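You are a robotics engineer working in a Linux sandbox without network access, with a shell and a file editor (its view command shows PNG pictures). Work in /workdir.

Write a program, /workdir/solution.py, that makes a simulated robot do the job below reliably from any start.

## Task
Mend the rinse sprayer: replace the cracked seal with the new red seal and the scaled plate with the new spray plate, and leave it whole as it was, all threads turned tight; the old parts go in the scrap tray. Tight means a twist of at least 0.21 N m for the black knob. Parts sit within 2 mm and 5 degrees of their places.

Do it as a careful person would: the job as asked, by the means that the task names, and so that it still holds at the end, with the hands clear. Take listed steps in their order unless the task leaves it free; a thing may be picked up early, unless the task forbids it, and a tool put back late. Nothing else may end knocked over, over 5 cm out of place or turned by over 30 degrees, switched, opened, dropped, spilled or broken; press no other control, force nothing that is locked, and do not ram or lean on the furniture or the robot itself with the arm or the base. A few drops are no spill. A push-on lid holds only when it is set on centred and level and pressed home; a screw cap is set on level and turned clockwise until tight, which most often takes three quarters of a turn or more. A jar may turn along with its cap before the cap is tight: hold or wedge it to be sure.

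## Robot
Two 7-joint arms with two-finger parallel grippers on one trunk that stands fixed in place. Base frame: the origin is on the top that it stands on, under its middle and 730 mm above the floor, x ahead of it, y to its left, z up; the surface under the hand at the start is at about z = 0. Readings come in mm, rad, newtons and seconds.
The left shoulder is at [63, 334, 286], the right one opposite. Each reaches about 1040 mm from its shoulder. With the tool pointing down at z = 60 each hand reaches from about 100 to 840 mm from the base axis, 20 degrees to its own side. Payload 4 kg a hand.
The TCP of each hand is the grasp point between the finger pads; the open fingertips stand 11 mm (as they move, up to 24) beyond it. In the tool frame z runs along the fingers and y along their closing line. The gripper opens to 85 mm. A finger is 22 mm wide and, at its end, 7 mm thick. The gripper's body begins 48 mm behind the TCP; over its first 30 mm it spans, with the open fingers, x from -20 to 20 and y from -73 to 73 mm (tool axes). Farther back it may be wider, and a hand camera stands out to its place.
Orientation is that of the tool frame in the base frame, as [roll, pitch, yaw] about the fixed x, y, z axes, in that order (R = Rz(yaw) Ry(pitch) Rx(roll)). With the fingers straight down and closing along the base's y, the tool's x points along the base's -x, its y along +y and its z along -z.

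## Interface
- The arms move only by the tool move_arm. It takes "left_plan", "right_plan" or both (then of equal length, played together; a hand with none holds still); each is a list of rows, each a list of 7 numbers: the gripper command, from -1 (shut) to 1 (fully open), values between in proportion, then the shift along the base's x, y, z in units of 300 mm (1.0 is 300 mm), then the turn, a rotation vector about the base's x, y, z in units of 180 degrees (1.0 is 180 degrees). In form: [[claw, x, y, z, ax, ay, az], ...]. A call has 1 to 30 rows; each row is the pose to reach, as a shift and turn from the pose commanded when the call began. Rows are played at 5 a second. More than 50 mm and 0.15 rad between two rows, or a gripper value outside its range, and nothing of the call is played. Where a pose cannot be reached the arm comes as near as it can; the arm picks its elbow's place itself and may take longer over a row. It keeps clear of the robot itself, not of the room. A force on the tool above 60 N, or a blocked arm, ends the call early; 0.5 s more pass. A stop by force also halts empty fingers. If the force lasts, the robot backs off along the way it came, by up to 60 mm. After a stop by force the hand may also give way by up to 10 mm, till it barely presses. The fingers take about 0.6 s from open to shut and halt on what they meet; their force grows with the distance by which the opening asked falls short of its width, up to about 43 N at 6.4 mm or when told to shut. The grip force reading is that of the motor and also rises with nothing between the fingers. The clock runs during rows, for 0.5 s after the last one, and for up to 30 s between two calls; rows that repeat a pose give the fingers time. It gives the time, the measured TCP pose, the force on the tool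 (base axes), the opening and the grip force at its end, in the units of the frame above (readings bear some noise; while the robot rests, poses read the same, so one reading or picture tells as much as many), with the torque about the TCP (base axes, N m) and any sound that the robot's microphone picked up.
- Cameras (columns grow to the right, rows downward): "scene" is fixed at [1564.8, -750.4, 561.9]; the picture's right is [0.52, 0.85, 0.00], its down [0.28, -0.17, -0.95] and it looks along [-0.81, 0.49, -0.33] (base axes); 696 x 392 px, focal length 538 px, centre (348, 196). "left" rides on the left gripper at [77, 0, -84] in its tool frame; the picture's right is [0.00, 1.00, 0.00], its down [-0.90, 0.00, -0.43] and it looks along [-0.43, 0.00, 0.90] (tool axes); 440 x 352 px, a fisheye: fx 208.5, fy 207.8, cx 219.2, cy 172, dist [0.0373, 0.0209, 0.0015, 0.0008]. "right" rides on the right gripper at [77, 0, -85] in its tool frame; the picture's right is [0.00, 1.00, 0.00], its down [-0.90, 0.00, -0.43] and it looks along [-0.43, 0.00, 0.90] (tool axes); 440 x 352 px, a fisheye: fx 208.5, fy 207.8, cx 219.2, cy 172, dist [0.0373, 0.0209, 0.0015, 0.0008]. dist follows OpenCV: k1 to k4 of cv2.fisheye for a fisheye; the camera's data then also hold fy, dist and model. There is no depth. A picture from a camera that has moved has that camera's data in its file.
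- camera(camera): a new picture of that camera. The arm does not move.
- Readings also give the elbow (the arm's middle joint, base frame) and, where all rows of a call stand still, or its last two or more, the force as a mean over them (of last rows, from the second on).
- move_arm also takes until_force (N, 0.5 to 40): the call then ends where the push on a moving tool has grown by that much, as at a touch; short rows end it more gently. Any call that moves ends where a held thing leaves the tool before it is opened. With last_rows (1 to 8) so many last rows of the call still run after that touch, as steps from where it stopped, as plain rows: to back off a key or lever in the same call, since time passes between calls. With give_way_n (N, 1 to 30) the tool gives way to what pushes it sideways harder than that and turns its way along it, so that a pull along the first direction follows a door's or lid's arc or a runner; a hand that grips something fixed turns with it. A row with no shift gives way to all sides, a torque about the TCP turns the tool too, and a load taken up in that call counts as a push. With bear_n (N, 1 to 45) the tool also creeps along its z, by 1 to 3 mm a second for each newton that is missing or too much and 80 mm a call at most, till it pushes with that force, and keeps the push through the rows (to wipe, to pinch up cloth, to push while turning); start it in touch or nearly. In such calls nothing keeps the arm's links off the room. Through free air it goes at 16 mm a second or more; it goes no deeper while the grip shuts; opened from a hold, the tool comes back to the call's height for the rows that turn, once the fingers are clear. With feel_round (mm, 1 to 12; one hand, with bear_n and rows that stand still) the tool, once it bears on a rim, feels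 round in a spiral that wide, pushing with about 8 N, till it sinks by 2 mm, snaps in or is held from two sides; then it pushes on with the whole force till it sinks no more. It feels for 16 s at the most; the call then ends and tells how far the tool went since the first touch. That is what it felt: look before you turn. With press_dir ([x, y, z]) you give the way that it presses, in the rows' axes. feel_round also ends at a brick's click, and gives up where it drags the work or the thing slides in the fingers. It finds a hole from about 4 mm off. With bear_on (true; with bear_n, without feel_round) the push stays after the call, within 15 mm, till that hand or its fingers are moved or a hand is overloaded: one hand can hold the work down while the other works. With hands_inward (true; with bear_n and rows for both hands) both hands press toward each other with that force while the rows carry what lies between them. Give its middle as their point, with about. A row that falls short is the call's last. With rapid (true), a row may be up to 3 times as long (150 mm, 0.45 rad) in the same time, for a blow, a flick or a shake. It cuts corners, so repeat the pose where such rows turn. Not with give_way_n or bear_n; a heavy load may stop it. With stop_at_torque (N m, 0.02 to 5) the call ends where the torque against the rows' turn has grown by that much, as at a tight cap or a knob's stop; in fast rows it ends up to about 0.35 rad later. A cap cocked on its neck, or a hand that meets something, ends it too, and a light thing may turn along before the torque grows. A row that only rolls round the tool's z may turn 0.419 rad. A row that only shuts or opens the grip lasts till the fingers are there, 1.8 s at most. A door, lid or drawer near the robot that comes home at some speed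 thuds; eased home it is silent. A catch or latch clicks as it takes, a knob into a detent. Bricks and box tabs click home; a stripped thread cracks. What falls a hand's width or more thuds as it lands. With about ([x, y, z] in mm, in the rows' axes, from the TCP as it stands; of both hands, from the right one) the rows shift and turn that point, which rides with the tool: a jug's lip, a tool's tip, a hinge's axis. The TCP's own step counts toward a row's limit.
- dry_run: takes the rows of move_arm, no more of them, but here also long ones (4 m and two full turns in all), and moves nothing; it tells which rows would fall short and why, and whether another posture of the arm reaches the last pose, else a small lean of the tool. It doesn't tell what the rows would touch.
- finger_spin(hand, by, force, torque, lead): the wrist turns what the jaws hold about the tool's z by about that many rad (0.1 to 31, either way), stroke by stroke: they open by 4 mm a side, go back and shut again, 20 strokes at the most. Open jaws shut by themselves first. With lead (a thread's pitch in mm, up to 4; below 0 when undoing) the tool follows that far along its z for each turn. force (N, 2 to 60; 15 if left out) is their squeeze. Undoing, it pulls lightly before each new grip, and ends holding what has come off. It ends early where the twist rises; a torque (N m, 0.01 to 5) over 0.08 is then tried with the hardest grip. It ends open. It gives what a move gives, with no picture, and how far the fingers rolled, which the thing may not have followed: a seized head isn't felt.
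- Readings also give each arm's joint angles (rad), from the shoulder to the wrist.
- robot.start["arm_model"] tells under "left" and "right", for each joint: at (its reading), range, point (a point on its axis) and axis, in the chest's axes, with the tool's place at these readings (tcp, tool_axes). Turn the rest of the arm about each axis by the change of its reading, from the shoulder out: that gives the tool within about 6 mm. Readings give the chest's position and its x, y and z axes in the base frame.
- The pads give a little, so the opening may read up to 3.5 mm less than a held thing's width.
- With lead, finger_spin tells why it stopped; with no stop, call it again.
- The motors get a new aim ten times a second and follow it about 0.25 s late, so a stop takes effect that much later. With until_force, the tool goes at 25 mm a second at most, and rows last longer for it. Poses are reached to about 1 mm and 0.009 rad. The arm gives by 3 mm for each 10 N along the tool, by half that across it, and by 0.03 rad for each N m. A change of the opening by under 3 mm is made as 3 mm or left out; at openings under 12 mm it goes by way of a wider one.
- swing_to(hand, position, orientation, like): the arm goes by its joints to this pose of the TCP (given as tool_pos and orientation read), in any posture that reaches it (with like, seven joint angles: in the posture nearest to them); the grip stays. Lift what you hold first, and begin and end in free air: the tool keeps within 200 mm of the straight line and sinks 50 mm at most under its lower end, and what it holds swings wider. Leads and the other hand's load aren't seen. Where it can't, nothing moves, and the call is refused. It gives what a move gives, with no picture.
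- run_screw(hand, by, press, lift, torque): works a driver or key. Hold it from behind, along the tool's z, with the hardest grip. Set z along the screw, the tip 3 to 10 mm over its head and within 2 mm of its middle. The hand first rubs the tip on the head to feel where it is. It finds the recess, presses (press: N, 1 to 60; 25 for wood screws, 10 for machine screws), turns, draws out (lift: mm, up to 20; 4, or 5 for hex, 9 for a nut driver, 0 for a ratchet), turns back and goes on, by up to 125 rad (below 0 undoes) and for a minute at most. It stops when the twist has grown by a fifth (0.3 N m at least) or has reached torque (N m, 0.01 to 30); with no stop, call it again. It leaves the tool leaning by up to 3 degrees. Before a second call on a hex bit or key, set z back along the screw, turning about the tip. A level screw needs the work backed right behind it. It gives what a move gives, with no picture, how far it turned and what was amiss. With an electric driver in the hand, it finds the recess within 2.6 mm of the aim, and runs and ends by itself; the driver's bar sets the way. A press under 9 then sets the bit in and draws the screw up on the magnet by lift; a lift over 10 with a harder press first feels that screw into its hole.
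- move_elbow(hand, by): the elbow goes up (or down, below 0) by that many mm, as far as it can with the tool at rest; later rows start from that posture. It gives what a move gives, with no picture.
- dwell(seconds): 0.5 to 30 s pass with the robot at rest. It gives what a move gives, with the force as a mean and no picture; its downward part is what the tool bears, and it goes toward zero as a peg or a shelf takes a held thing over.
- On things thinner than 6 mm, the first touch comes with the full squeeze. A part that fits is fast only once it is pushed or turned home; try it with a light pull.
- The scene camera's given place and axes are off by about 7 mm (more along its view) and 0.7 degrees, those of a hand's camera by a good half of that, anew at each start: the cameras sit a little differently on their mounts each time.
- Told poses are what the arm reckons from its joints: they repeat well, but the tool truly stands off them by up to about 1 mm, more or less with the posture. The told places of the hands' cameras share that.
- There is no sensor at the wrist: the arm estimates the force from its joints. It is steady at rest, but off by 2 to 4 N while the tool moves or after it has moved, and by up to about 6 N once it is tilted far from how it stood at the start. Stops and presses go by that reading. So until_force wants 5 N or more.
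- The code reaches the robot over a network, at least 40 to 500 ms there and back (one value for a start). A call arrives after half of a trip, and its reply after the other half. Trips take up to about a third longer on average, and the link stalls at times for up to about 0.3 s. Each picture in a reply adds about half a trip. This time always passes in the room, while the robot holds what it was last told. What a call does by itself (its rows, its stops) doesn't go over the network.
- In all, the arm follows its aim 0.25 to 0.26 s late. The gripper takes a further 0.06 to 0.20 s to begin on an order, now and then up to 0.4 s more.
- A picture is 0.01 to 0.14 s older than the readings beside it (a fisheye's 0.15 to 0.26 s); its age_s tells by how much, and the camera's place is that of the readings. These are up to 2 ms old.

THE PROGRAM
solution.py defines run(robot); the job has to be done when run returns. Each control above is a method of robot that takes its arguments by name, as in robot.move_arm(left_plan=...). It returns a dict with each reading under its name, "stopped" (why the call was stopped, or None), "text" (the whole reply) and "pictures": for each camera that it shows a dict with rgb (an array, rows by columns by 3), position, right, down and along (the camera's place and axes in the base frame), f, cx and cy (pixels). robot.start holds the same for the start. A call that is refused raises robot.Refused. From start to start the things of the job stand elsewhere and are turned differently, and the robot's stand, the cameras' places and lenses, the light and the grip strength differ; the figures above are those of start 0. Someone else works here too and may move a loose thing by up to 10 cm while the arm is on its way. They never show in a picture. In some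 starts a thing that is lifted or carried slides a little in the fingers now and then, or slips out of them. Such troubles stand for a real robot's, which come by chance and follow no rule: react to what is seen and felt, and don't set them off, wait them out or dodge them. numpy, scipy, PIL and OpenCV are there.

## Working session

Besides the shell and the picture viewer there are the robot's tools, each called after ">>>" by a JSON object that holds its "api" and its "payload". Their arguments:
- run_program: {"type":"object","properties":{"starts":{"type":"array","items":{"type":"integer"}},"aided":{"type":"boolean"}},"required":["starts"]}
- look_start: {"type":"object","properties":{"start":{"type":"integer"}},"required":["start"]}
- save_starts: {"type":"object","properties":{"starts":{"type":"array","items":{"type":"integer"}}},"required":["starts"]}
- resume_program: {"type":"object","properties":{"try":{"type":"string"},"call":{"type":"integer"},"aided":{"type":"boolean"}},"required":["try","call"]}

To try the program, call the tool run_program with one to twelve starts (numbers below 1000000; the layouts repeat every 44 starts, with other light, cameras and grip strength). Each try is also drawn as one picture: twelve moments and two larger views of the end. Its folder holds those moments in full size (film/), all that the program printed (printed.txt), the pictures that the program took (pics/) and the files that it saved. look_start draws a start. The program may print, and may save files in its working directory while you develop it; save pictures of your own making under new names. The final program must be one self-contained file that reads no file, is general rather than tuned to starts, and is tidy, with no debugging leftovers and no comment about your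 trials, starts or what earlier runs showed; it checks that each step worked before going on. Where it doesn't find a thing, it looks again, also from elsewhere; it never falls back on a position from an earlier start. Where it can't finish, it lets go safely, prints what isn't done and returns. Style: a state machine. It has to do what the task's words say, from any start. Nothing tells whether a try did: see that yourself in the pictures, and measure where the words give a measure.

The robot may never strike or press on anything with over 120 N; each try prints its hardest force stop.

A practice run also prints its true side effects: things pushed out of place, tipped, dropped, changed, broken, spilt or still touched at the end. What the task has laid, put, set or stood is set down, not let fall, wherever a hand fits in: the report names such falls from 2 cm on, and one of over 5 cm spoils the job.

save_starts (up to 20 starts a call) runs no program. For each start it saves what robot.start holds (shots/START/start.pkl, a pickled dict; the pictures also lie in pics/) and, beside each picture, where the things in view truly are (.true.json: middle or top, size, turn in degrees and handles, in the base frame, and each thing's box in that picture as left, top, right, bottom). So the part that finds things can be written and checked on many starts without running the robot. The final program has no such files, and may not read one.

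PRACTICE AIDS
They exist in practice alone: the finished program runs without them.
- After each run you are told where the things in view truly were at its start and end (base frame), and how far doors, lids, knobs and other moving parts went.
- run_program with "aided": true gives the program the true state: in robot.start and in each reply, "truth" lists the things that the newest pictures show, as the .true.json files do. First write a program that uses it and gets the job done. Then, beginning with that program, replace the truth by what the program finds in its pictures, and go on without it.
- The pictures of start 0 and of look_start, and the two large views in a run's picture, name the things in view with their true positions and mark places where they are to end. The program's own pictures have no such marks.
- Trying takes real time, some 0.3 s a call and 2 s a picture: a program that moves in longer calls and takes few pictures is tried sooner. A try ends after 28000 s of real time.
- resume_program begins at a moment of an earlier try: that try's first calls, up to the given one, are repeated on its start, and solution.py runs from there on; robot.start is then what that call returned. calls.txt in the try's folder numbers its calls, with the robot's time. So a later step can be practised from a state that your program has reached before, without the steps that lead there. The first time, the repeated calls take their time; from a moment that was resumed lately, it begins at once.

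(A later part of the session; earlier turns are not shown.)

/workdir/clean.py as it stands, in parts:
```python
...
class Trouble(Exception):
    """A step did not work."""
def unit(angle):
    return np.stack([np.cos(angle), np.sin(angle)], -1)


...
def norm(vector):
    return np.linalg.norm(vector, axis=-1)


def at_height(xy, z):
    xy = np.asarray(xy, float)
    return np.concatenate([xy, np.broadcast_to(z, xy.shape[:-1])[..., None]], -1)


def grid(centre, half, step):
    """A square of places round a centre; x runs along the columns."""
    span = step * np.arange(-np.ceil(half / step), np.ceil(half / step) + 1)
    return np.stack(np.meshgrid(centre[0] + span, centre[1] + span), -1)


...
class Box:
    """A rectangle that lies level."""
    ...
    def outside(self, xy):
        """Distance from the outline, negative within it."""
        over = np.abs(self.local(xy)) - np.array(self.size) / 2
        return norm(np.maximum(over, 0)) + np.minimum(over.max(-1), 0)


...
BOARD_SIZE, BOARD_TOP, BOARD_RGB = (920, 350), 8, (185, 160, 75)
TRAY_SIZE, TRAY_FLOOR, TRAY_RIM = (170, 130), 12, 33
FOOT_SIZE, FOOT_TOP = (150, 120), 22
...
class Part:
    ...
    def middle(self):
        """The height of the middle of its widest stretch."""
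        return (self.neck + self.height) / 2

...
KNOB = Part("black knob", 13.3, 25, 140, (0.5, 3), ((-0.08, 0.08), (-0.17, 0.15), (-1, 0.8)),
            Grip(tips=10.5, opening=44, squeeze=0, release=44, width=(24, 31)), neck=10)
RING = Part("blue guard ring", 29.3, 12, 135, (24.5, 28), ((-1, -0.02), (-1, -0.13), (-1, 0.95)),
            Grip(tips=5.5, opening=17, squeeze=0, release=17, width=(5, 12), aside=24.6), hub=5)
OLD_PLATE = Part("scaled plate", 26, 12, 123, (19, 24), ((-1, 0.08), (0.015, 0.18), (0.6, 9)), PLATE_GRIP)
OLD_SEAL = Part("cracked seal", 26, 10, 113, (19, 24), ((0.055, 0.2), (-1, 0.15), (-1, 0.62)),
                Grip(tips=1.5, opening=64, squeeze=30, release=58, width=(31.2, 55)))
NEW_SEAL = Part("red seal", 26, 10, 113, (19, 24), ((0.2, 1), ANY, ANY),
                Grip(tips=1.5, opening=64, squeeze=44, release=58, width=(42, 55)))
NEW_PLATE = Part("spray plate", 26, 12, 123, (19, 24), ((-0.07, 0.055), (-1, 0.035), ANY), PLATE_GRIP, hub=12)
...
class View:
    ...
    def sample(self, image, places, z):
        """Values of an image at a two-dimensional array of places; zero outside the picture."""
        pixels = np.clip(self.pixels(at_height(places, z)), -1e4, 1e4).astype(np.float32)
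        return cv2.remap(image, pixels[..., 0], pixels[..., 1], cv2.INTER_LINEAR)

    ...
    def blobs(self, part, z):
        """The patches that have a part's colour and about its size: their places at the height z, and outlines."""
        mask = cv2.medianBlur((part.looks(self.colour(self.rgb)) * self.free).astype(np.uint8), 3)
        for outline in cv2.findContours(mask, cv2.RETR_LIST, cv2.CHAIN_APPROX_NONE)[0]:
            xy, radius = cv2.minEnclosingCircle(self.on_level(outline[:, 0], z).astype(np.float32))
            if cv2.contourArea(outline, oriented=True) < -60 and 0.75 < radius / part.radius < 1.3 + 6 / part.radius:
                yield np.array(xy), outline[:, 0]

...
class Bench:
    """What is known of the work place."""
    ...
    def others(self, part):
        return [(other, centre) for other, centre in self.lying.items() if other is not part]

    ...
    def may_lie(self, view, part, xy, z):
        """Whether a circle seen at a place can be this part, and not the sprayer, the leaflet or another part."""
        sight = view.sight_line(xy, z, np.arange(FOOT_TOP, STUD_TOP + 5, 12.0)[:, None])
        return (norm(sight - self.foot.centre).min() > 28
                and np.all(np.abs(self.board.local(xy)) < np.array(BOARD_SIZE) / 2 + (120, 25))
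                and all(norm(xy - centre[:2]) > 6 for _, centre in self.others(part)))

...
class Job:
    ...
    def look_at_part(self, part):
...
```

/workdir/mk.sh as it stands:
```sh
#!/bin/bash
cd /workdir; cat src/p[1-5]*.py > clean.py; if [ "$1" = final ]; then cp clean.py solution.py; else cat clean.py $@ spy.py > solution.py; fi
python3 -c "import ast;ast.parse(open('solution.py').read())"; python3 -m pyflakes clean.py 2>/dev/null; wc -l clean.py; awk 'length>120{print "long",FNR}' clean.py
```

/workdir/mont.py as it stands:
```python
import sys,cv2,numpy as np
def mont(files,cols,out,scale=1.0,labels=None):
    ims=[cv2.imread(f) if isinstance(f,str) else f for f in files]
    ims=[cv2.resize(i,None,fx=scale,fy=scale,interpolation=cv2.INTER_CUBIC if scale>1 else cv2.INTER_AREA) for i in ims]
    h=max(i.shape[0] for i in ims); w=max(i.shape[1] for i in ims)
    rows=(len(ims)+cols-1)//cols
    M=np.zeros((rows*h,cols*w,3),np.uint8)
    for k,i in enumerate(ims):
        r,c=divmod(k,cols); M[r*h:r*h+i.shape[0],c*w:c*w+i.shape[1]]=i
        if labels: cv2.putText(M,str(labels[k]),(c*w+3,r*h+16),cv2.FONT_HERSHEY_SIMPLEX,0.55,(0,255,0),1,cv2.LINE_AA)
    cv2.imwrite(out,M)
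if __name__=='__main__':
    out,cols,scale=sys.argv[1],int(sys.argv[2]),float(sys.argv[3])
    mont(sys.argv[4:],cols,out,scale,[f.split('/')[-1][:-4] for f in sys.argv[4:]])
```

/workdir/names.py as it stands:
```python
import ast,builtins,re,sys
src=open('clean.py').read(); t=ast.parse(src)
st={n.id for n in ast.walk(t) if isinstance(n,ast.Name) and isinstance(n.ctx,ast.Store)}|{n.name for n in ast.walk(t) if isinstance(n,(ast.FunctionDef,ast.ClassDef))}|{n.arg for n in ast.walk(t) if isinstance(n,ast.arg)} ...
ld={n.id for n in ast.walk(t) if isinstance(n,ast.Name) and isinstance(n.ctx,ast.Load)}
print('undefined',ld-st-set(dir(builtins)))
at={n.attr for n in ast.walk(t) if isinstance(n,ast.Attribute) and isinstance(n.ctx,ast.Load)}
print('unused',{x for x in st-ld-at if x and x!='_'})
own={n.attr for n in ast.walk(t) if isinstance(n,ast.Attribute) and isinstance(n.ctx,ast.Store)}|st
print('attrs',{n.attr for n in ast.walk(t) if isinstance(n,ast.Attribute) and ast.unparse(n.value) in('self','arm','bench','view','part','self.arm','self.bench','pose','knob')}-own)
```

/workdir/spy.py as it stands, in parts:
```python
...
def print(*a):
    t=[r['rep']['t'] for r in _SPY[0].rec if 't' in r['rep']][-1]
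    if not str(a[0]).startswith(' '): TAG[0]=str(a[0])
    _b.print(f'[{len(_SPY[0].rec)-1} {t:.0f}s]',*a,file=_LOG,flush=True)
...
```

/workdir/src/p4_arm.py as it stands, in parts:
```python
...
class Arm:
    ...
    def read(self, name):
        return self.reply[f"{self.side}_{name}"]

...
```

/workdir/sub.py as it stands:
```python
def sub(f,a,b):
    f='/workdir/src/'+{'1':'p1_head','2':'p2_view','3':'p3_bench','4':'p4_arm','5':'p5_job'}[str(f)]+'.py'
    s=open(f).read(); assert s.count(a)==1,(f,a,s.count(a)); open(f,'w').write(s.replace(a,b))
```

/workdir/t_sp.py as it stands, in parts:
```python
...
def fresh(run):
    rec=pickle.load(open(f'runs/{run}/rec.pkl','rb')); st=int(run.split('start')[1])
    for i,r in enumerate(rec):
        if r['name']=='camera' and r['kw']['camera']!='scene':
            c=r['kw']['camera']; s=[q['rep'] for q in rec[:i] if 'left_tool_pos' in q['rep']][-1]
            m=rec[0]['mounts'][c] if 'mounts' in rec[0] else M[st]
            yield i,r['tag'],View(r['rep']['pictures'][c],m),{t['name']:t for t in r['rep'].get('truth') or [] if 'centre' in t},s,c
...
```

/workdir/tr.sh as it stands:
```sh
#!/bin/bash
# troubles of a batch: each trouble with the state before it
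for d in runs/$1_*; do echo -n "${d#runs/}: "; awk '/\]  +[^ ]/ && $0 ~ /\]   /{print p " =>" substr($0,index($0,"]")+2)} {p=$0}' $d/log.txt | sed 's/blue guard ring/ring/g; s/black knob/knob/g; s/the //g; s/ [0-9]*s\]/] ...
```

```bash
cd /workdir; cat > t_lie.py <<'E'
src=open('t_sp.py').read().split("if __name__")[0]; exec(src)
PARTS=[KNOB,RING,OLD_PLATE,OLD_SEAL,NEW_SEAL,NEW_PLATE]
def bench_of(T,K):
    K.update(T)
    b=Bench(); xy=lambda t:np.array(t['centre'][:2],float)
    if 'scrap tray' not in K or 'rinse sprayer' not in K: return None
    yaw=np.radians(K['scrap tray']['yaw']); b.tray=Box(xy(K['scrap tray']),yaw,TRAY_SIZE); b.board=Box(b.tray.centre+300*unit(yaw),yaw,BOARD_SIZE)
    b.foot=Box(xy(K['rinse sprayer']),np.radians(K['rinse sprayer']['yaw']),FOOT_SIZE)
    for p in PARTS:
        t=K.get(p.name)
        if t and t['centre'][2]<60: b.lying[p]=np.array(t['centre'],float)-[0,0,p.height/2]
    return b
if __name__=='__main__':
  res=collections.defaultdict(list)
  for f in sorted(glob.glob('runs/01[1-4]*/rec.pkl'))[::2]:
    run=f.split('/')[1]; n=0; K={}
    for i,tag,v,T,s,h in fresh(run):
        b=bench_of(T,K)
        if v.place[2]<280 or v.place[2]>345 or not b or tag.startswith(('survey','calib')) or s[h+'_gripper_force']>1: continue
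        n+=1
        if n>30: break
        for p in PARTS:
            t=K.get(p.name); 
            if not t or t['centre'][2]>60: continue
            c=np.array(t['centre'],float); keep=b.lying.pop(p)
            vis=v.sample(v.free,c[None,None,:2]+grid((0,0),35,10),c[2]).min()>0.99 and norm(c[:2]-v.place[:2])<220
            cand=[at_height(xy,23) for xy,_ in v.blobs(p,23) if b.may_lie(v,p,xy,23)]+[at_height(xy,145) for xy,_ in v.blobs(p,145) if norm(xy-b.foot.centre)<40]
            good=[x for x in cand if norm(x[:2]-c[:2])<25]
            if vis: res[p.name,'hit' if good else 'miss'].append((run[:3]+run[9:],i))
            for x in cand:
                if norm(x[:2]-c[:2])>=25:
                    k=min(K,key=lambda k:norm(x[:2]-np.array(K[k]['centre'][:2]))); dd=norm(x[:2]-np.array(K[k]['centre'][:2]))
                    res[p.name,'FALSE',('high ' if x[2]>100 else '')+(k if dd<40 else 'off board' if b.board.outside(x[:2])>0 else 'tray' if b.tray.outside(x[:2])<10 else 'foot' if b.foot.outside(x[:2])<30 else 'other')].append((run[:3]+run[9:],i,np.round(x[:2]).tolist()))
            b.lying[p]=keep
  for k in sorted(res): print(k,len(res[k]),res[k][:3] if k[1]!='hit' else '')
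E
time python3 - < t_lie.py 2>&1 | cut -c1-200 | tail -60
```

```text
('black knob', 'FALSE', 'blue guard ring') 40 [('01145', 121, [423.0, 322.0]), ('01145', 146, [404.0, 324.0]), ('01145', 146, [421.0, 324.0])]
('black knob', 'FALSE', 'cracked seal') 9 [('01145', 121, [881.0, 213.0]), ('01164', 120, [518.0, -282.0]), ('01348', 172, [273.0, -99.0])]
('black knob', 'FALSE', 'foot') 3 [('01156', 69, [353.0, 131.0]), ('014103', 41, [494.0, -180.0]), ('014103', 186, [542.0, -116.0])]
('black knob', 'FALSE', 'high blue guard ring') 17 [('01152', 61, [461.0, -11.0]), ('01152', 61, [480.0, 5.0]), ('01269', 89, [479.0, 62.0])]
('black knob', 'FALSE', 'high brown carton back bottom flap') 1 [('01488', 41, [669.0, -233.0])]
('black knob', 'FALSE', 'high cracked seal') 6 [('01269', 201, [505.0, 69.0]), ('01348', 80, [531.0, 55.0]), ('01348', 80, [519.0, 75.0])]
('black knob', 'FALSE', 'high red seal') 2 [('014103', 144, [556.0, -173.0]), ('014103', 146, [559.0, -177.0])]
('black knob', 'FALSE', 'high rinse sprayer') 68 [('01152', 61, [477.0, -29.0]), ('01152', 61, [495.0, -14.0]), ('01152', 80, [472.0, -9.0])]
('black knob', 'FALSE', 'high scaled plate') 3 [('01156', 69, [383.0, 114.0]), ('01156', 69, [408.0, 91.0]), ('01494', 41, [611.0, 226.0])]
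('black knob', 'FALSE', 'high spray plate') 1 [('014103', 184, [517.0, -180.0])]
('black knob', 'FALSE', 'high teal prep board') 1 [('01156', 180, [451.0, 116.0])]
('black knob', 'FALSE', 'high yellow prep board') 7 [('01488', 39, [626.0, -224.0]), ('01492', 174, [504.0, 71.0]), ('01494', 41, [577.0, 216.0])]
('black knob', 'FALSE', 'off board') 1 [('01492', 73, [306.0, 150.0])]
('black knob', 'FALSE', 'other') 1 [('01492', 111, [600.0, 421.0])]
('black knob', 'FALSE', 'scaled plate') 2 [('01156', 169, [479.0, -193.0]), ('01156', 169, [472.0, -169.0])]
('black knob', 'FALSE', 'scrap tray') 1 [('01173', 170, [276.0, -126.0])]
('black knob', 'FALSE', 'spray plate') 9 [('01145', 121, [422.0, 144.0]), ('014103', 126, [768.0, -319.0]), ('014103', 146, [658.0, -280.0])]
('black knob', 'FALSE', 'tray') 1 [('01269', 53, [452.0, -196.0])]
('black knob', 'hit') 78 
('blue guard ring', 'FALSE', 'brown carton right bottom flap') 1 [('01488', 146, [701.0, -203.0])]
('blue guard ring', 'FALSE', 'high rinse sprayer') 1 [('01490', 158, [434.0, 30.0])]
('blue guard ring', 'FALSE', 'off board') 6 [('01152', 80, [295.0, -141.0]), ('01152', 133, [306.0, -161.0]), ('01152', 144, [554.0, 521.0])]
('blue guard ring', 'FALSE', 'yellow prep board') 2 [('014103', 57, [600.0, -215.0]), ('014103', 166, [586.0, -192.0])]
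('blue guard ring', 'hit') 58 
('cracked seal', 'FALSE', 'off board') 5 [('01164', 120, [694.0, -155.0]), ('014103', 166, [784.0, -379.0]), ('01488', 93, [286.0, -379.0])]
('cracked seal', 'FALSE', 'red seal') 1 [('01149', 120, [686.0, 139.0])]
('cracked seal', 'FALSE', 'spray plate') 1 [('01164', 120, [683.0, 190.0])]
('cracked seal', 'hit') 28 
('red seal', 'FALSE', 'high rinse sprayer') 1 [('01345', 63, [642.0, 298.0])]
('red seal', 'FALSE', 'off board') 11 [('01152', 12, [690.0, -8.0]), ('01152', 168, [675.0, 102.0]), ('01345', 106, [740.0, 399.0])]
('red seal', 'hit') 59 
('red seal', 'miss') 1 [('01494', 97)]
('scaled plate', 'FALSE', 'high blue guard ring') 1 [('01490', 174, [458.0, 38.0])]
('scaled plate', 'FALSE', 'high red seal') 3 [('014103', 146, [574.0, -147.0]), ('01490', 197, [458.0, 36.0]), ('01496', 218, [499.0, 8.0])]
('scaled plate', 'FALSE', 'high rinse sprayer') 11 [('01152', 118, [503.0, 8.0]), ('01152', 141, [504.0, 6.0]), ('01152', 165, [503.0, 6.0])]
('scaled plate', 'FALSE', 'high spray plate') 1 [('01152', 165, [455.0, -34.0])]
('scaled plate', 'FALSE', 'high yellow prep board') 5 [('01152', 190, [497.0, 17.0]), ('014103', 164, [588.0, -187.0]), ('014103', 184, [587.0, -184.0])]
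('scaled plate', 'FALSE', 'spray plate') 7 [('01164', 144, [650.0, 245.0]), ('01164', 144, [650.0, 198.0]), ('01173', 145, [509.0, 237.0])]
('scaled plate', 'FALSE', 'tray') 3 [('01492', 130, [281.0, -48.0]), ('01492', 132, [283.0, -50.0]), ('01496', 102, [441.0, -193.0])]
('scaled plate', 'FALSE', 'yellow prep board') 4 [('01156', 180, [495.0, 92.0]), ('014103', 164, [617.0, -195.0]), ('014103', 184, [616.0, -189.0])]
('scaled plate', 'hit') 26 
('scaled plate', 'miss') 1 [('01156', 169)]
('spray plate', 'FALSE', 'blue guard ring') 29 [('01145', 121, [423.0, 324.0]), ('01145', 146, [419.0, 323.0]), ('01152', 99, [398.0, 107.0])]
('spray plate', 'FALSE', 'brown carton right bottom flap') 9 [('01488', 113, [718.0, -230.0]), ('01488', 115, [720.0, -228.0]), ('01488', 133, [717.0, -230.0])]
('spray plate', 'FALSE', 'foot') 2 [('01348', 146, [566.0, 121.0]), ('01492', 111, [569.0, 104.0])]
('spray plate', 'FALSE', 'high blue guard ring') 2 [('01269', 165, [494.0, 78.0]), ('01348', 70, [513.0, 63.0])]
('spray plate', 'FALSE', 'high red seal') 1 [('014103', 144, [555.0, -171.0])]
('spray plate', 'FALSE', 'high rinse sprayer') 19 [('01152', 6, [479.0, -12.0]), ('01152', 8, [480.0, -12.0]), ('01152', 12, [478.0, -12.0])]
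('spray plate', 'FALSE', 'tray') 6 [('014103', 20, [384.0, -153.0]), ('014103', 41, [381.0, -166.0]), ('014103', 59, [382.0, -163.0])]
('spray plate', 'FALSE', 'yellow prep board') 1 [('014103', 126, [611.0, -173.0])]
('spray plate', 'hit') 70 
('spray plate', 'miss') 3 [('01156', 180), ('01164', 120), ('01164', 144)]
real	0m25.264s
user	0m23.101s
sys	0m1.695s
```

```bash
cd /workdir; cat slips.py | head -30; python3 slips.py 8 2>&1 | cut -c1-220 | tail -50
```

```text
from rr import *
import glob
for f in sorted(glob.glob('runs/0*/rec.pkl')):
    run=f.split('/')[1]
    if run<sys.argv[1]: continue
    rec=R(run)
    for i,r in enumerate(rec):
        rep=r['rep']
        if 'left the tool' in (rep.get('stopped') or ''):
            h=side(r); p=[q['rep'] for q in rec[:i] if h+'_tool_pos' in q['rep']][-1]
            T0={t['name']:t for t in p.get('truth') or [] if 'centre' in t}
            if not T0: print(run,i,r['tag'][:24],p[h+'_tool_pos'],rep[h+'_tool_pos']); continue
            n=min((n for n in T0 if n.split()[-1] in('seal','plate','ring','knob')),key=lambda n:np.linalg.norm(np.array(T0[n]['centre'])-p[h+'_tool_pos']+[0,0,17]))
            t=[t for q in rec[i+1:i+25] for t in q['rep'].get('truth') or [] if t['name']==n][:1]
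            print(run[1:3],run[9:],i,r['tag'][:9],n,'z',round(p[h+'_tool_pos'][2]),round(rep[h+'_tool_pos'][2]),'g',p[h+'_gripper_force'],*[(x['centre'],x['tilt']) for x in t],'off',*[round(float(np.hypot(*(np.array(x['centre'])-rep[h+'_tool_pos'])[:2]))) for x in t])
```

```bash
cd /workdir; python3 slips.py 008 2>&1 | cut -c1-200 | tail -70
```

```text
11 49 182 over blue blue guard ring z 188 180 g 2.6 ([448.0, 2.0, 141.0], 1) off 1
11 52 127 near red  red seal z 32 62 g 3.1 ([541.0, 260.0, 13.0], 0) off 1
11 56 67 top blue  blue guard ring z 208 201 g 9.2 ([423.0, 106.0, 164.0], 62) off 9
11 56 154 held spra spray plate z 205 205 g 47.3 ([477.0, 137.0, 26.0], 149) off 107
11 56 176 near blue blue guard ring z 52 59 g 14.6 ([464.0, -180.0, 30.0], 0) off 4
12 45 62 lifted blue guard ring z 206 204 g 37.3 ([335.0, 304.0, 14.0], 0) off 99
12 77 44 scene black knob z 207 205 g 41.6 ([491.0, -147.0, 21.0], 59) off 54
13 47 85 scrap: sc scaled plate z 205 205 g 37.3 ([424.0, -19.0, 26.0], 0) off 40
14 103 64 lift off: scaled plate z 146 178 g 48.1 ([554.0, -174.0, 129.0], 0) off 2
14 106 122 fit: red  red seal z 204 205 g 1.6 ([593.0, 51.0, 13.0], 0) off 39
14 106 143 fetch: re red seal z 32 66 g 2.8 ([594.0, 50.0, 13.0], 0) off 1
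14 106 171 set aside red seal z 47 31 g 2.2 ([572.0, 75.0, 13.0], 0) off 1
14 88 191 fetch: re red seal z 33 35 g 0.0 ([809.0, -125.0, 48.0], 0) off 3
14 88 339 set aside red seal z 49 33 g 2.5 ([808.0, -125.0, 13.0], 0) off 2
14 88 392 fetch: re red seal z 33 34 g 0.1 ([810.0, -126.0, 48.0], 0) off 4
14 88 420 set aside red seal z 49 33 g 2.0 ([809.0, -125.0, 13.0], 0) off 3
14 88 474 fetch: re red seal z 35 69 g 2.8 ([809.0, -126.0, 45.0], 1) off 3
14 88 582 set aside red seal z 49 33 g 1.8 ([808.0, -126.0, 13.0], 0) off 2
14 88 643 set aside red seal z 50 33 g 2.5 ([808.0, -125.0, 13.0], 0) off 2
14 88 804 fetch: re red seal z 49 33 g 2.2 ([809.0, -126.0, 13.0], 0) off 3
14 89 104 fetch: re red seal z 32 67 g 2.7 ([590.0, 109.0, 13.0], 0) off 3
14 89 128 set aside red seal z 48 31 g 3.6 ([541.0, 100.0, 13.0], 0) off 1
14 89 164 fit: spra spray plate z 205 205 g 43.3 ([490.0, 210.0, 14.0], 0) off 36
14 90 121 fetch: re red seal z 32 32 g 0.0 ([586.0, 273.0, 48.0], 0) off 0
14 91 137 fetch: re red seal z 32 67 g 3.2 ([361.0, 42.0, 13.0], 0) off 1
14 92 124 set aside red seal z 57 34 g 2.4 ([461.0, -90.0, 13.0], 0) off 2
14 96 79 lift off: scaled plate z 146 176 g 41.1 ([478.0, -14.0, 129.0], 0) off 2
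14 96 110 scrap: cr cracked seal z 205 204 g 13.2 ([370.0, -241.0, 13.0], 180) off 53
14 96 167 fetch: sp spray plate z 31 67 g 40.7 ([397.0, 258.0, 14.0], 0) off 3
```

```bash
cd /workdir; python3 - <<'E'
from sub import sub
sub(3,'''        self.lying = {}  # loose part: the middle of its underside
''','''        self.lying = {}      # loose part: the middle of its underside
        self.ruled_out = []  # places where a patch of colour turned out not to be the part looked for
''')
sub(3,'''        """Finds a part by its colour, however it lies, on the bench or hanging on the stud."""
        low, high = BOARD_TOP + 15, RING.seat + 10
        found = [at_height(xy, low) for xy, _ in view.blobs(part, low) if self.may_lie(view, part, xy, low)]
        found += [at_height(xy, high) for xy, _ in view.blobs(part, high) if norm(xy - self.foot.centre) < 40]
        if found:
''','''        """Finds a part by its colour, however it lies, on the bench or, the ring, hooked on the stud."""
        low, high = BOARD_TOP + 15, RING.seat + 10
        found = [at_height(xy, low) for xy, _ in view.blobs(part, low) if self.may_lie(view, part, xy, low)
                 and all(norm(xy - centre[:2]) > other.radius for other, centre in self.others(part))]
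        if part is RING:
            found += [at_height(xy, high) for xy, _ in view.blobs(part, high) if norm(xy - self.foot.centre) < 40]
        found = [middle for middle in found if all(norm(middle[:2] - xy) > 25 for xy in self.ruled_out)]
        if found:
''')
sub(5,'''                return
        raise Trouble(f"the {part.name} is not found")''','''                return
        bench.ruled_out.clear()
        raise Trouble(f"the {part.name} is not found")''')
sub(5,'''                return
        self.look_at_part(part)
        centre = bench.lying[part]
''','''                return
        else:
            bench.ruled_out.append(near[:2])
        self.look_at_part(part)
        centre = bench.lying[part]
''')
E
./mk.sh; python3 names.py
```

```text
1308 clean.py
undefined set()
unused {'calibrate', 'fetch', '__init__', 'inspect', 'tighten', 'survey', 'unscrew', 'lift_off', 'scrap', 'examine', 'search'}
attrs set()
```

>>> {"api": "run_program", "payload": {"starts": [132,133,135,136,138,142,145,147,150,161,165,171], "aided": true}}

```text
start 132: the program ran to its end; ended at 531 s after 164 calls; force stops 0; side effects: none; picture: runs/015_start132/film.png
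truly, at the start (base frame, mm): rinse sprayer middle [655.0, -242.0, 85.0], turned -11.0 degrees; red seal middle [854.0, -109.0, 13.0], turned 71.0 degrees; spray plate middle [688.0, -120.0, 14.0], turned -89.0 degrees; blue guard ring middle [655.0, -242.0, 141.0], turned -11.0 degrees; black knob middle [655.0, -242.0, 152.0], turned -11.0 degrees; cracked seal middle [655.0, -242.0, 118.0], turned -11.0 degrees; scaled plate middle [655.0, -242.0, 129.0], turned -11.0 degrees; scrap tray top [310.0, -200.0, 12.0], turned 0.0 degrees; sprayer leaflet middle [576.0, 146.0, 133.0], turned 16.0 degrees; yellow prep board middle [610.0, -200.0, 4.0], turned 0.0 degrees
truly, at the end (base frame, mm): rinse sprayer middle [655.0, -242.0, 85.0], turned -11.0 degrees; red seal middle [655.0, -243.0, 118.0], turned 66.0 degrees; spray plate middle [688.0, -120.0, 14.0], turned -89.0 degrees; blue guard ring middle [487.0, -266.0, 14.0], turned -26.0 degrees; black knob middle [512.0, -122.0, 21.0], turned -4.0 degrees; cracked seal middle [347.0, -229.0, 17.0], turned 53.0 degrees; scaled plate middle [323.0, -176.0, 18.0], turned 65.0 degrees; scrap tray top [310.0, -200.0, 12.0], turned 0.0 degrees; yellow prep board middle [610.0, -200.0, 4.0], turned 0.0 degrees; scrap tray middle [310.0, -200.0, 21.0], turned 0.0 degrees; sprayer leaflet middle [576.0, 146.0, 133.0], turned 16.0 degrees
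[164 531s]  ABORT too many troubles

start 133: the program ran to its end; ended at 1321 s after 253 calls; force stops 0; side effects: none; picture: runs/015_start133/film.png
truly, at the start (base frame, mm): rinse sprayer middle [630.0, 267.0, 85.0], turned -148.0 degrees; red seal middle [588.0, 109.0, 13.0], turned -179.0 degrees; spray plate middle [429.0, 148.0, 14.0], turned 47.0 degrees; blue guard ring middle [630.0, 267.0, 141.0], turned -148.0 degrees; black knob middle [630.0, 267.0, 152.0], turned -148.0 degrees; cracked seal middle [630.0, 267.0, 118.0], turned -148.0 degrees; scaled plate middle [630.0, 267.0, 129.0], turned -148.0 degrees; scrap tray top [890.0, 200.0, 12.0], turned -180.0 degrees; sprayer leaflet middle [525.0, -133.0, 133.0], turned 171.0 degrees; yellow prep board middle [590.0, 200.0, 4.0], turned -180.0 degrees
truly, at the end (base frame, mm): rinse sprayer middle [630.0, 267.0, 85.0], turned -148.0 degrees; red seal middle [630.0, 267.0, 118.0], turned 160.0 degrees; spray plate middle [630.0, 267.0, 129.0], turned 71.0 degrees; blue guard ring middle [630.0, 268.0, 141.0], turned -143.0 degrees; black knob middle [630.0, 267.0, 152.0], turned 83.0 degrees; cracked seal middle [913.0, 204.0, 17.0], turned -155.0 degrees; scaled plate middle [847.0, 182.0, 18.0], turned -171.0 degrees; scrap tray top [890.0, 200.0, 12.0], turned 180.0 degrees; yellow prep board middle [590.0, 200.0, 4.0], turned 180.0 degrees; scrap tray middle [890.0, 200.0, 21.0], turned 180.0 degrees; sprayer leaflet middle [525.0, -133.0, 133.0], turned 171.0 degrees
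[253 1321s]  ABORT too many troubles

start 135: the program ran to its end; ended at 868 s after 231 calls; force stops 0; side effects: none; picture: runs/015_start135/film.png
truly, at the start (base frame, mm): rinse sprayer middle [519.0, 54.0, 85.0], turned 27.0 degrees; red seal middle [715.0, 94.0, 13.0], turned -7.0 degrees; spray plate middle [440.0, 185.0, 14.0], turned -26.0 degrees; blue guard ring middle [519.0, 54.0, 141.0], turned 27.0 degrees; black knob middle [519.0, 54.0, 152.0], turned 27.0 degrees; cracked seal middle [519.0, 54.0, 118.0], turned 27.0 degrees; scaled plate middle [519.0, 54.0, 129.0], turned 27.0 degrees; scrap tray top [301.0, -113.0, 12.0], turned 45.0 degrees; sprayer leaflet middle [283.0, 298.0, 133.0], turned 44.0 degrees; scrap tray middle [301.0, -113.0, 21.0], turned 45.0 degrees; yellow prep board middle [515.0, 98.0, 4.0], turned 45.0 degrees
truly, at the end (base frame, mm): rinse sprayer middle [519.0, 55.0, 85.0], turned 27.0 degrees; red seal middle [519.0, 54.0, 118.0], turned 2.0 degrees; spray plate middle [519.0, 55.0, 129.0], turned -36.0 degrees; blue guard ring middle [519.0, 56.0, 141.0], turned 25.0 degrees; black knob middle [519.0, 55.0, 152.0], turned -27.0 degrees; cracked seal middle [335.0, -79.0, 17.0], turned 21.0 degrees; scaled plate middle [309.0, -136.0, 18.0], turned -56.0 degrees; scrap tray top [301.0, -113.0, 12.0], turned 45.0 degrees; sprayer leaflet middle [283.0, 298.0, 133.0], turned 44.0 degrees
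truly, parts that move: brown carton back wall turns from 90 (shut) to 0 (open) degrees: 178 at the start, 178 to 178 on the way, 178 at the end; brown carton left wall turns from 90 (shut) to 0 (open) degrees: 2 at the start, 2 to 2 on the way, 2 at the end; brown carton back bottom flap turns from 90 (shut) to 0 (open) degrees: 0 at the start, 0 to 0 on the way, 0 at the end; brown carton front bottom flap turns from 90 (shut) to 0 (open) degrees: 0 at the start, 0 to 0 on the way, 0 at the end; brown carton left bottom flap turns from 90 (shut) to 0 (open) degrees: 0 at the start, 0 to 0 on the way, 0 at the end
[231 868s] The sprayer is mended.

start 136: the program ran to its end; ended at 863 s after 225 calls; force stops 0; side effects: none; picture: runs/015_start136/film.png
truly, at the start (base frame, mm): rinse sprayer middle [515.0, 58.0, 85.0], turned 23.0 degrees; red seal middle [724.0, 80.0, 13.0], turned 101.0 degrees; spray plate middle [638.0, 201.0, 14.0], turned 71.0 degrees; blue guard ring middle [515.0, 58.0, 141.0], turned 23.0 degrees; black knob middle [515.0, 58.0, 152.0], turned 23.0 degrees; cracked seal middle [515.0, 58.0, 118.0], turned 23.0 degrees; scaled plate middle [515.0, 58.0, 129.0], turned 23.0 degrees; scrap tray top [283.0, -129.0, 12.0], turned 45.0 degrees; sprayer leaflet middle [325.0, 342.0, 133.0], turned 48.0 degrees; yellow prep board middle [496.0, 82.0, 4.0], turned 45.0 degrees; scrap tray middle [283.0, -129.0, 21.0], turned 45.0 degrees
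truly, at the end (base frame, mm): rinse sprayer middle [515.0, 58.0, 85.0], turned 23.0 degrees; red seal middle [515.0, 58.0, 118.0], turned 104.0 degrees; spray plate middle [515.0, 58.0, 129.0], turned 53.0 degrees; blue guard ring middle [515.0, 58.0, 141.0], turned 22.0 degrees; black knob middle [515.0, 58.0, 152.0], turned -38.0 degrees; cracked seal middle [270.0, -101.0, 17.0], turned -59.0 degrees; scaled plate middle [322.0, -125.0, 18.0], turned -35.0 degrees; scrap tray top [283.0, -129.0, 12.0], turned 45.0 degrees; sprayer leaflet middle [325.0, 342.0, 133.0], turned 48.0 degrees
[225 863s] The sprayer is mended.

start 138: the program ran to its end; ended at 832 s after 241 calls; force stops 0; side effects: none; picture: runs/015_start138/film.png
truly, at the start (base frame, mm): rinse sprayer middle [609.0, 210.0, 85.0], turned 129.0 degrees; red seal middle [395.0, 362.0, 13.0], turned -166.0 degrees; spray plate middle [383.0, 244.0, 14.0], turned -129.0 degrees; blue guard ring middle [608.0, 210.0, 141.0], turned 129.0 degrees; black knob middle [609.0, 210.0, 152.0], turned 129.0 degrees; cracked seal middle [608.0, 210.0, 118.0], turned 129.0 degrees; scaled plate middle [608.0, 210.0, 129.0], turned 129.0 degrees; scrap tray top [890.0, 200.0, 12.0], turned -180.0 degrees; sprayer leaflet middle [516.0, -131.0, 133.0], turned 174.0 degrees
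truly, at the end (base frame, mm): rinse sprayer middle [609.0, 210.0, 85.0], turned 129.0 degrees; red seal middle [608.0, 211.0, 118.0], turned 175.0 degrees; spray plate middle [608.0, 210.0, 129.0], turned -127.0 degrees; blue guard ring middle [608.0, 210.0, 141.0], turned 127.0 degrees; black knob middle [609.0, 210.0, 152.0], turned -40.0 degrees; cracked seal middle [909.0, 205.0, 17.0], turned 135.0 degrees; scaled plate middle [850.0, 181.0, 18.0], turned 114.0 degrees; scrap tray top [890.0, 200.0, 12.0], turned -180.0 degrees
[241 832s] The sprayer is mended.

start 142: the program ran to its end; ended at 369 s after 94 calls; force stops 0; side effects: none; picture: runs/015_start142/film.png
truly, at the start (base frame, mm): rinse sprayer middle [570.0, 240.0, 85.0], turned -153.0 degrees; red seal middle [392.0, 97.0, 13.0], turned -46.0 degrees; spray plate middle [401.0, 277.0, 14.0], turned 41.0 degrees; blue guard ring middle [570.0, 240.0, 141.0], turned -153.0 degrees; black knob middle [570.0, 240.0, 152.0], turned -153.0 degrees; cracked seal middle [570.0, 240.0, 118.0], turned -153.0 degrees; scaled plate middle [570.0, 240.0, 129.0], turned -153.0 degrees; scrap tray top [890.0, 200.0, 12.0], turned -180.0 degrees; sprayer leaflet middle [534.0, -138.0, 133.0], turned -173.0 degrees; yellow prep board middle [590.0, 200.0, 4.0], turned -180.0 degrees
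truly, at the end (base frame, mm): rinse sprayer middle [570.0, 240.0, 85.0], turned -153.0 degrees; red seal middle [392.0, 97.0, 13.0], turned -46.0 degrees; spray plate middle [401.0, 277.0, 14.0], turned 41.0 degrees; blue guard ring middle [330.0, 174.0, 14.0], turned -156.0 degrees; black knob middle [619.0, 105.0, 21.0], turned 9.0 degrees; cracked seal middle [570.0, 240.0, 118.0], turned -153.0 degrees; scaled plate middle [790.0, 224.0, 28.0], turned 86.0 degrees; scrap tray top [891.0, 200.0, 12.0], turned 180.0 degrees; yellow prep board middle [590.0, 200.0, 4.0], turned -180.0 degrees; scrap tray middle [891.0, 200.0, 21.0], turned 180.0 degrees; brown carton left bottom flap middle [720.0, 225.0, -213.0], turned to 0.0 degrees (shut 90.0, open 0.0); brown carton front bottom flap middle [685.0, 229.0, -220.0], turned to 0.0 degrees (shut 90.0, open 0.0); sprayer leaflet middle [534.0, -138.0, 133.0], turned -173.0 degrees; spoon box middle [915.0, 248.0, -204.0], turned -178.0 degrees
truly, parts that move: brown carton back bottom flap turns from 90 (shut) to 0 (open) degrees: 0 at the start, 0 to 0 on the way, 0 at the end; brown carton right bottom flap turns from 90 (shut) to 0 (open) degrees: -0 at the start, -0 to -0 on the way, -0 at the end; brown carton front bottom flap turns from 90 (shut) to 0 (open) degrees: 0 at the start, 0 to 0 on the way, 0 at the end; brown carton left bottom flap turns from 90 (shut) to 0 (open) degrees: 0 at the start, 0 to 0 on the way, 0 at the end
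[94 369s]  ABORT too many troubles

start 145: the program ran to its end; ended at 807 s after 181 calls; force stops 0; side effects: none; picture: runs/015_start145/film.png
truly, at the start (base frame, mm): rinse sprayer middle [601.0, 206.0, 85.0], turned 156.0 degrees; red seal middle [406.0, 263.0, 13.0], turned 75.0 degrees; spray plate middle [442.0, 111.0, 14.0], turned -160.0 degrees; blue guard ring middle [601.0, 206.0, 141.0], turned 156.0 degrees; black knob middle [601.0, 206.0, 152.0], turned 156.0 degrees; cracked seal middle [601.0, 206.0, 118.0], turned 156.0 degrees; scaled plate middle [601.0, 206.0, 129.0], turned 156.0 degrees; scrap tray top [922.0, 193.0, 12.0], turned -180.0 degrees; sprayer leaflet middle [505.0, -136.0, 133.0], turned 170.0 degrees
truly, at the end (base frame, mm): rinse sprayer middle [601.0, 206.0, 85.0], turned 156.0 degrees; red seal middle [601.0, 206.0, 118.0], turned 74.0 degrees; spray plate middle [601.0, 206.0, 129.0], turned -143.0 degrees; blue guard ring middle [602.0, 206.0, 141.0], turned 155.0 degrees; black knob middle [601.0, 206.0, 152.0], turned -73.0 degrees; cracked seal middle [947.0, 199.0, 17.0], turned 174.0 degrees; scaled plate middle [881.0, 173.0, 18.0], turned 142.0 degrees; scrap tray top [921.0, 193.0, 12.0], turned -180.0 degrees
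[181 807s] The sprayer is mended.

start 147: the program ran to its end; ended at 843 s after 198 calls; force stops 0; side effects: none; picture: runs/015_start147/film.png
truly, at the start (base frame, mm): rinse sprayer middle [554.0, -174.0, 85.0], turned -42.0 degrees; red seal middle [699.0, -96.0, 13.0], turned 78.0 degrees; spray plate middle [789.0, -320.0, 14.0], turned 102.0 degrees; blue guard ring middle [554.0, -174.0, 141.0], turned -42.0 degrees; black knob middle [554.0, -174.0, 152.0], turned -42.0 degrees; cracked seal middle [554.0, -174.0, 118.0], turned -42.0 degrees; scaled plate middle [554.0, -174.0, 129.0], turned -42.0 degrees; scrap tray top [303.0, -195.0, 12.0], turned 0.0 degrees; sprayer leaflet middle [662.0, 122.0, 133.0], turned -2.0 degrees; scrap tray middle [303.0, -195.0, 21.0], turned 0.0 degrees
truly, at the end (base frame, mm): rinse sprayer middle [554.0, -174.0, 85.0], turned -42.0 degrees; red seal middle [555.0, -174.0, 118.0], turned 76.0 degrees; spray plate middle [554.0, -175.0, 129.0], turned 118.0 degrees; blue guard ring middle [554.0, -174.0, 141.0], turned -44.0 degrees; black knob middle [554.0, -174.0, 152.0], turned 77.0 degrees; cracked seal middle [339.0, -225.0, 17.0], turned 14.0 degrees; scaled plate middle [321.0, -172.0, 18.0], turned 17.0 degrees; scrap tray top [303.0, -195.0, 12.0], turned 0.0 degrees
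truly, parts that move: brown carton left bottom flap turns from 90 (shut) to 0 (open) degrees: 0 at the start, 0 to 0 on the way, 0 at the end; brown carton left wall turns from 90 (shut) to 0 (open) degrees: 2 at the start, 2 to 2 on the way, 2 at the end; brown carton front bottom flap turns from 90 (shut) to 0 (open) degrees: 0 at the start, 0 to 0 on the way, 0 at the end; brown carton back bottom flap turns from 90 (shut) to 0 (open) degrees: 0 at the start, 0 to 0 on the way, 0 at the end; brown carton back wall turns from 90 (shut) to 0 (open) degrees: 178 at the start, 178 to 178 on the way, 178 at the end; brown carton right bottom flap turns from 90 (shut) to 0 (open) degrees: -0 at the start, -0 to -0 on the way, -0 at the end
[198 843s] The sprayer is mended.

start 150: the program ran to its end; ended at 779 s after 201 calls; force stops 0; side effects: none; picture: runs/015_start150/film.png
truly, at the start (base frame, mm): rinse sprayer middle [557.0, -99.0, 85.0], turned 69.0 degrees; red seal middle [644.0, 107.0, 13.0], turned 161.0 degrees; spray plate middle [387.0, -107.0, 14.0], turned -109.0 degrees; blue guard ring middle [557.0, -99.0, 141.0], turned 69.0 degrees; black knob middle [557.0, -99.0, 152.0], turned 69.0 degrees; cracked seal middle [557.0, -99.0, 118.0], turned 69.0 degrees; scaled plate middle [557.0, -99.0, 129.0], turned 69.0 degrees; scrap tray top [489.0, -384.0, 12.0], turned 89.0 degrees; sprayer leaflet middle [165.0, -8.0, 133.0], turned 87.0 degrees; yellow prep board middle [493.0, -84.0, 4.0], turned 89.0 degrees
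truly, at the end (base frame, mm): rinse sprayer middle [557.0, -99.0, 85.0], turned 69.0 degrees; red seal middle [557.0, -99.0, 118.0], turned 139.0 degrees; spray plate middle [557.0, -100.0, 129.0], turned -119.0 degrees; blue guard ring middle [557.0, -100.0, 141.0], turned 66.0 degrees; black knob middle [557.0, -99.0, 152.0], turned -179.0 degrees; cracked seal middle [483.0, -425.0, 17.0], turned 113.0 degrees; scaled plate middle [514.0, -373.0, 18.0], turned 39.0 degrees; scrap tray top [489.0, -384.0, 12.0], turned 89.0 degrees; scrap tray middle [489.0, -384.0, 21.0], turned 89.0 degrees
[201 778s] The sprayer is mended.

start 161: the program ran to its end; ended at 406 s after 105 calls; force stops 0; side effects: none; picture: runs/015_start161/film.png
truly, at the start (base frame, mm): rinse sprayer middle [428.0, 73.0, 85.0], turned 50.0 degrees; red seal middle [583.0, 103.0, 13.0], turned -127.0 degrees; spray plate middle [500.0, 240.0, 14.0], turned 59.0 degrees; blue guard ring middle [428.0, 73.0, 141.0], turned 50.0 degrees; black knob middle [428.0, 73.0, 152.0], turned 50.0 degrees; cracked seal middle [428.0, 73.0, 118.0], turned 50.0 degrees; scaled plate middle [428.0, 73.0, 129.0], turned 50.0 degrees; scrap tray top [282.0, -133.0, 12.0], turned 45.0 degrees; sprayer leaflet middle [233.0, 262.0, 133.0], turned 44.0 degrees; scrap tray middle [282.0, -133.0, 21.0], turned 45.0 degrees; yellow prep board middle [495.0, 78.0, 4.0], turned 45.0 degrees
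truly, at the end (base frame, mm): rinse sprayer middle [428.0, 73.0, 85.0], turned 50.0 degrees; red seal middle [583.0, 103.0, 13.0], turned -127.0 degrees; spray plate middle [500.0, 240.0, 14.0], turned 59.0 degrees; blue guard ring middle [625.0, 243.0, 14.0], turned 37.0 degrees; black knob middle [523.0, -28.0, 21.0], turned -128.0 degrees; cracked seal middle [428.0, 73.0, 118.0], turned 50.0 degrees; scaled plate middle [427.0, 74.0, 129.0], turned 47.0 degrees; scrap tray top [282.0, -133.0, 12.0], turned 45.0 degrees; yellow prep board middle [495.0, 78.0, 4.0], turned 45.0 degrees; sprayer leaflet middle [233.0, 262.0, 133.0], turned 44.0 degrees; scrap tray middle [282.0, -133.0, 21.0], turned 45.0 degrees; brown carton left bottom flap middle [428.0, -32.0, -213.0], turned to 0.0 degrees (shut 90.0, open 0.0); teal prep board middle [453.0, 127.0, -226.0], turned 45.0 degrees
truly, parts that move: brown carton left bottom flap turns from 90 (shut) to 0 (open) degrees: 0 at the start, 0 to 0 on the way, 0 at the end
[105 406s]  ABORT too many troubles

start 165: the program ran to its end; ended at 828 s after 199 calls; force stops 0; side effects: none; picture: runs/015_start165/film.png
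truly, at the start (base frame, mm): rinse sprayer middle [609.0, -131.0, 85.0], turned 6.0 degrees; red seal middle [769.0, -309.0, 13.0], turned 178.0 degrees; spray plate middle [738.0, -169.0, 14.0], turned -19.0 degrees; blue guard ring middle [609.0, -131.0, 141.0], turned 6.0 degrees; black knob middle [609.0, -131.0, 152.0], turned 6.0 degrees; cracked seal middle [609.0, -131.0, 118.0], turned 6.0 degrees; scaled plate middle [609.0, -131.0, 129.0], turned 6.0 degrees; scrap tray top [335.0, -195.0, 12.0], turned 0.0 degrees; sprayer leaflet middle [536.0, 133.0, 133.0], turned 8.0 degrees; scrap tray middle [335.0, -195.0, 21.0], turned 0.0 degrees; yellow prep board middle [635.0, -193.0, 4.0], turned 0.0 degrees
truly, at the end (base frame, mm): rinse sprayer middle [609.0, -131.0, 85.0], turned 6.0 degrees; red seal middle [609.0, -131.0, 118.0], turned -161.0 degrees; spray plate middle [608.0, -132.0, 129.0], turned -13.0 degrees; blue guard ring middle [608.0, -132.0, 141.0], turned 5.0 degrees; black knob middle [609.0, -131.0, 152.0], turned -47.0 degrees; cracked seal middle [378.0, -201.0, 17.0], turned 0.0 degrees; scaled plate middle [323.0, -170.0, 18.0], turned 72.0 degrees; scrap tray top [335.0, -195.0, 12.0], turned 0.0 degrees
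[199 828s] The sprayer is mended.

start 171: the program ran to its end; ended at 905 s after 263 calls; force stops 0; side effects: none; picture: runs/015_start171/film.png
truly, at the start (base frame, mm): rinse sprayer middle [556.0, -189.0, 85.0], turned 41.0 degrees; red seal middle [834.0, -128.0, 13.0], turned -16.0 degrees; spray plate middle [706.0, -82.0, 14.0], turned 124.0 degrees; blue guard ring middle [556.0, -189.0, 141.0], turned 41.0 degrees; black knob middle [556.0, -189.0, 152.0], turned 41.0 degrees; cracked seal middle [556.0, -189.0, 118.0], turned 41.0 degrees; scaled plate middle [556.0, -189.0, 129.0], turned 41.0 degrees; scrap tray top [310.0, -200.0, 12.0], turned 0.0 degrees; sprayer leaflet middle [629.0, 132.0, 133.0], turned -4.0 degrees; scrap tray middle [310.0, -200.0, 21.0], turned 0.0 degrees
truly, at the end (base frame, mm): rinse sprayer middle [556.0, -189.0, 85.0], turned 41.0 degrees; red seal middle [557.0, -189.0, 118.0], turned -50.0 degrees; spray plate middle [557.0, -189.0, 129.0], turned 135.0 degrees; blue guard ring middle [557.0, -189.0, 141.0], turned 38.0 degrees; black knob middle [556.0, -189.0, 152.0], turned 163.0 degrees; cracked seal middle [347.0, -230.0, 17.0], turned 102.0 degrees; scaled plate middle [323.0, -177.0, 18.0], turned 114.0 degrees; scrap tray top [310.0, -200.0, 12.0], turned 0.0 degrees; scrap tray middle [310.0, -200.0, 21.0], turned 0.0 degrees
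[263 905s] The sprayer is mended.
```

```bash
cd /workdir; ./tr.sh 015 7
```

```text
015_start132: [122] fit: red seal => right arm falls short of its goal;[140] lift off: red seal => right arm falls short of its goal;[146] lift off: red seal => right arm falls short of its goal;[152] lift off: red seal => right arm falls short of its goal;[158] lift off: red seal => right arm falls short of its goal;
015_start133: [17] unscrew: knob => knob is not in fingers;[105] fetch: red seal => red seal is not between fingers;[191] inspect => knob or ring is out of place;[250] inspect => knob or ring is out of place;
015_start135: [109] fetch: red seal => red seal is not between fingers;
015_start136: [55] lift off: ring => fingers met something above ring;
015_start138: [27] set aside: knob => knob is not in fingers;[52] set aside: knob => knob is not in fingers;[104] lift off: scaled plate => scaled plate is not in fingers;
015_start142: [64] scrap: scaled plate => scaled plate is not in fingers;[76] fetch: scaled plate => hand has no room or reach for scaled plate;[82] fetch: scaled plate => hand has no room or reach for scaled plate;[88] fetch: scaled plate => hand has no room or reach for scaled plate;[94] fetch: scaled plate => hand has no room or reach for scaled plate;
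015_start145: 
015_start147: 
015_start150: 
015_start161: [56] lift off: ring => fingers met something above ring;[61] lift off: ring => fingers met something above ring;[66] lift off: ring => fingers met something above ring;[71] lift off: ring => fingers met something above ring;[94] lift off: scaled plate => scaled plate is not in fingers;
015_start165: 
015_start171: [132] fetch: spray plate => spray plate is not in fingers;[153] fetch: spray plate => spray plate is not in fingers;
```

```bash
cd /workdir; cat rr.py | head -40; python3 rr.py 015_start132 114 128 "red seal" | cut -c1-260; python3 rr.py 015_start132 136 141 | cut -c1-260
```

```text
import pickle,sys,numpy as np,cv2
from mont import mont
_C={}
def R(run):
    if run not in _C: _C.clear(); _C[run]=pickle.load(open(f'/workdir/runs/{run}/rec.pkl','rb'))
    return _C[run]
def side(r):
    kw=r['kw']; return kw.get('hand') or kw.get('camera') or ('left' if 'left_plan' in kw else 'right')
def line(run,i,names=()):
    r=R(run)[i]; rep=r['rep']; h=side(r); o=f"{i} {r['name'][:6]}"
    if h+'_tool_pos' in rep:
        g=lambda k:rep[h+'_'+k]
        o+=f" {h[0]} n{len(r['kw'].get(h+'_plan',[]))} {''.join(f'{k[:5]}={v} ' for k,v in r['kw'].items() if 'plan' not in k and k not in('hand','position','orientation','like','lead','force'))}t{rep['t']:.0f} p{g('tool_pos')} F{g('wrist_force')} w{g('grip_width')} g{g('gripper_force')} {(rep['stopped'] or '').replace('stopped in row','row')[:60]}"
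        if 'fingers rolled' in rep: o+=f" rolled {rep['fingers rolled']}/{rep['strokes']}"
        if rep.get('heard'): o+=' HEARD '+str(rep['heard'])[:50]
    for t in rep.get('truth') or []:
        if 'centre' in t and any(n in t['name'] for n in names): o+=f" |{t['name'].split()[-1][:4]}{t['centre']} y{t['yaw']} t{t['tilt']}"
    return o.replace(', ',',').replace('.0,',',').replace('.0]',']')
def pics(items,cols=4,scale=1.0,out='v/a.png'):
    ims=[];lab=[]
    for run,i in items:
        rec=R(run)
        while rec[i]['name']!='camera': i-=1
        ims.append(np.ascontiguousarray(list(rec[i]['rep']['pictures'].values())[0]['rgb'][:,:,::-1])); lab.append(f"{run[-4:].lstrip('start')} {i} {rec[i]['tag'][:22]}")
    mont(ims,cols,out,scale,lab)
if __name__=='__main__':
    run=sys.argv[1]
    if run=='pics': pics([(a.split(':')[0],int(i)) for a in sys.argv[3:] for i in a.split(':')[1].split(',')],int(sys.argv[2]))
    else:
        for i in range(int(sys.argv[2]),min(int(sys.argv[3])+1,len(R(run)))): print(line(run,i,sys.argv[4:]))
114 move_a r n3 t447 p[537.4,-127.9,205.4] F[1.3,-1.4,1.4] w58.4 g0.0  |seal[607,-99,13] y80.0 t0
115 camera |seal[607,-99,13] y80.0 t0
116 move_a r n4 t449 p[608.3,-97.8,204.5] F[-0.6,-2.3,-0.3] w64.3 g0.2  |seal[607,-99,13] y80.0 t0
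117 move_a r n6 t450 p[607.7,-97.8,66.5] F[-2.4,-1.4,-0.6] w64.3 g0.0  |seal[607,-99,13] y80.0 t0
118 move_a r n14 until=7 t454 p[608.2,-97.3,31.4] F[-0.7,-2.2,0.3] w64.3 g0.0  |seal[607,-99,13] y80.0 t0
119 camera |seal[607,-99,13] y80.0 t0
120 move_a r n2 t455 p[608.2,-97.4,31.9] F[-0.6,-1.6,0.5] w42.8 g3.6  |seal[606,-98,13] y82.0 t0
121 move_a r n3 t456 p[608.5,-97.5,66.4] F[-1.2,-0.6,-1.5] w42.8 g2.7  |seal[607,-98,47] y82.0 t0
122 move_a r n8 t459 p[607.8,-97.8,204.9] F[-2.5,-2.4,-1.9] w42.8 g3.0  |seal[606,-98,186] y82.0 t0
123 move_a r n9 t461 p[579.8,-253,205.2] F[-1.4,-0.7,-2] w42.8 g3.0  |seal[578,-253,187] y68.0 t0
124 camera |seal[578,-253,187] y68.0 t0
125 move_a r n5 t463 p[656,-240.8,204.1] F[-0.7,-3.3,-0.3] w42.8 g2.9  |seal[654,-241,185] y68.0 t0
126 move_a r n3 t464 p[656.1,-241,192.1] F[-0.4,-3.4,0.6] w42.8 g3.7  |seal[655,-241,174] y68.0 t0
127 move_a r n30 until=6 t470 p[656.4,-240.6,147.8] F[-0.3,-0.2,-0.9] w50.4 g25.0  |seal[655,-241,130] y68.0 t0
128 move_a r n11 until=6 t472 p[656.9,-241.1,146.6] F[-0.1,-3.2,-1.6] w50.4 g25.8 row 5 (right hand): the force on the tool changed by as much |seal[655,-241,129] y68.0 t0
136 move_a r n3 t499 p[652.5,-245.1,199.1] F[0.9,-2.4,-2.7] w58.4 g0.1 
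137 move_a r n3 t500 p[652.5,-245.1,199.2] F[0.8,-2.3,-2.7] w58.4 g0.1 
138 move_a r n3 t501 p[652.5,-245.1,199.2] F[0.9,-2.4,-2.7] w58.4 g0.1 
139 move_a r n3 t502 p[652.5,-245.1,199.2] F[0.9,-2.4,-2.7] w58.4 g0.1 
140 move_a r n3 t503 p[652.5,-245.1,199.2] F[0.8,-2.3,-2.7] w58.4 g0.1 
141 move_a r n4 t505 p[575.6,-254.2,199.1] F[-0.7,-1.9,-2.7] w58.4 g0.1 
```

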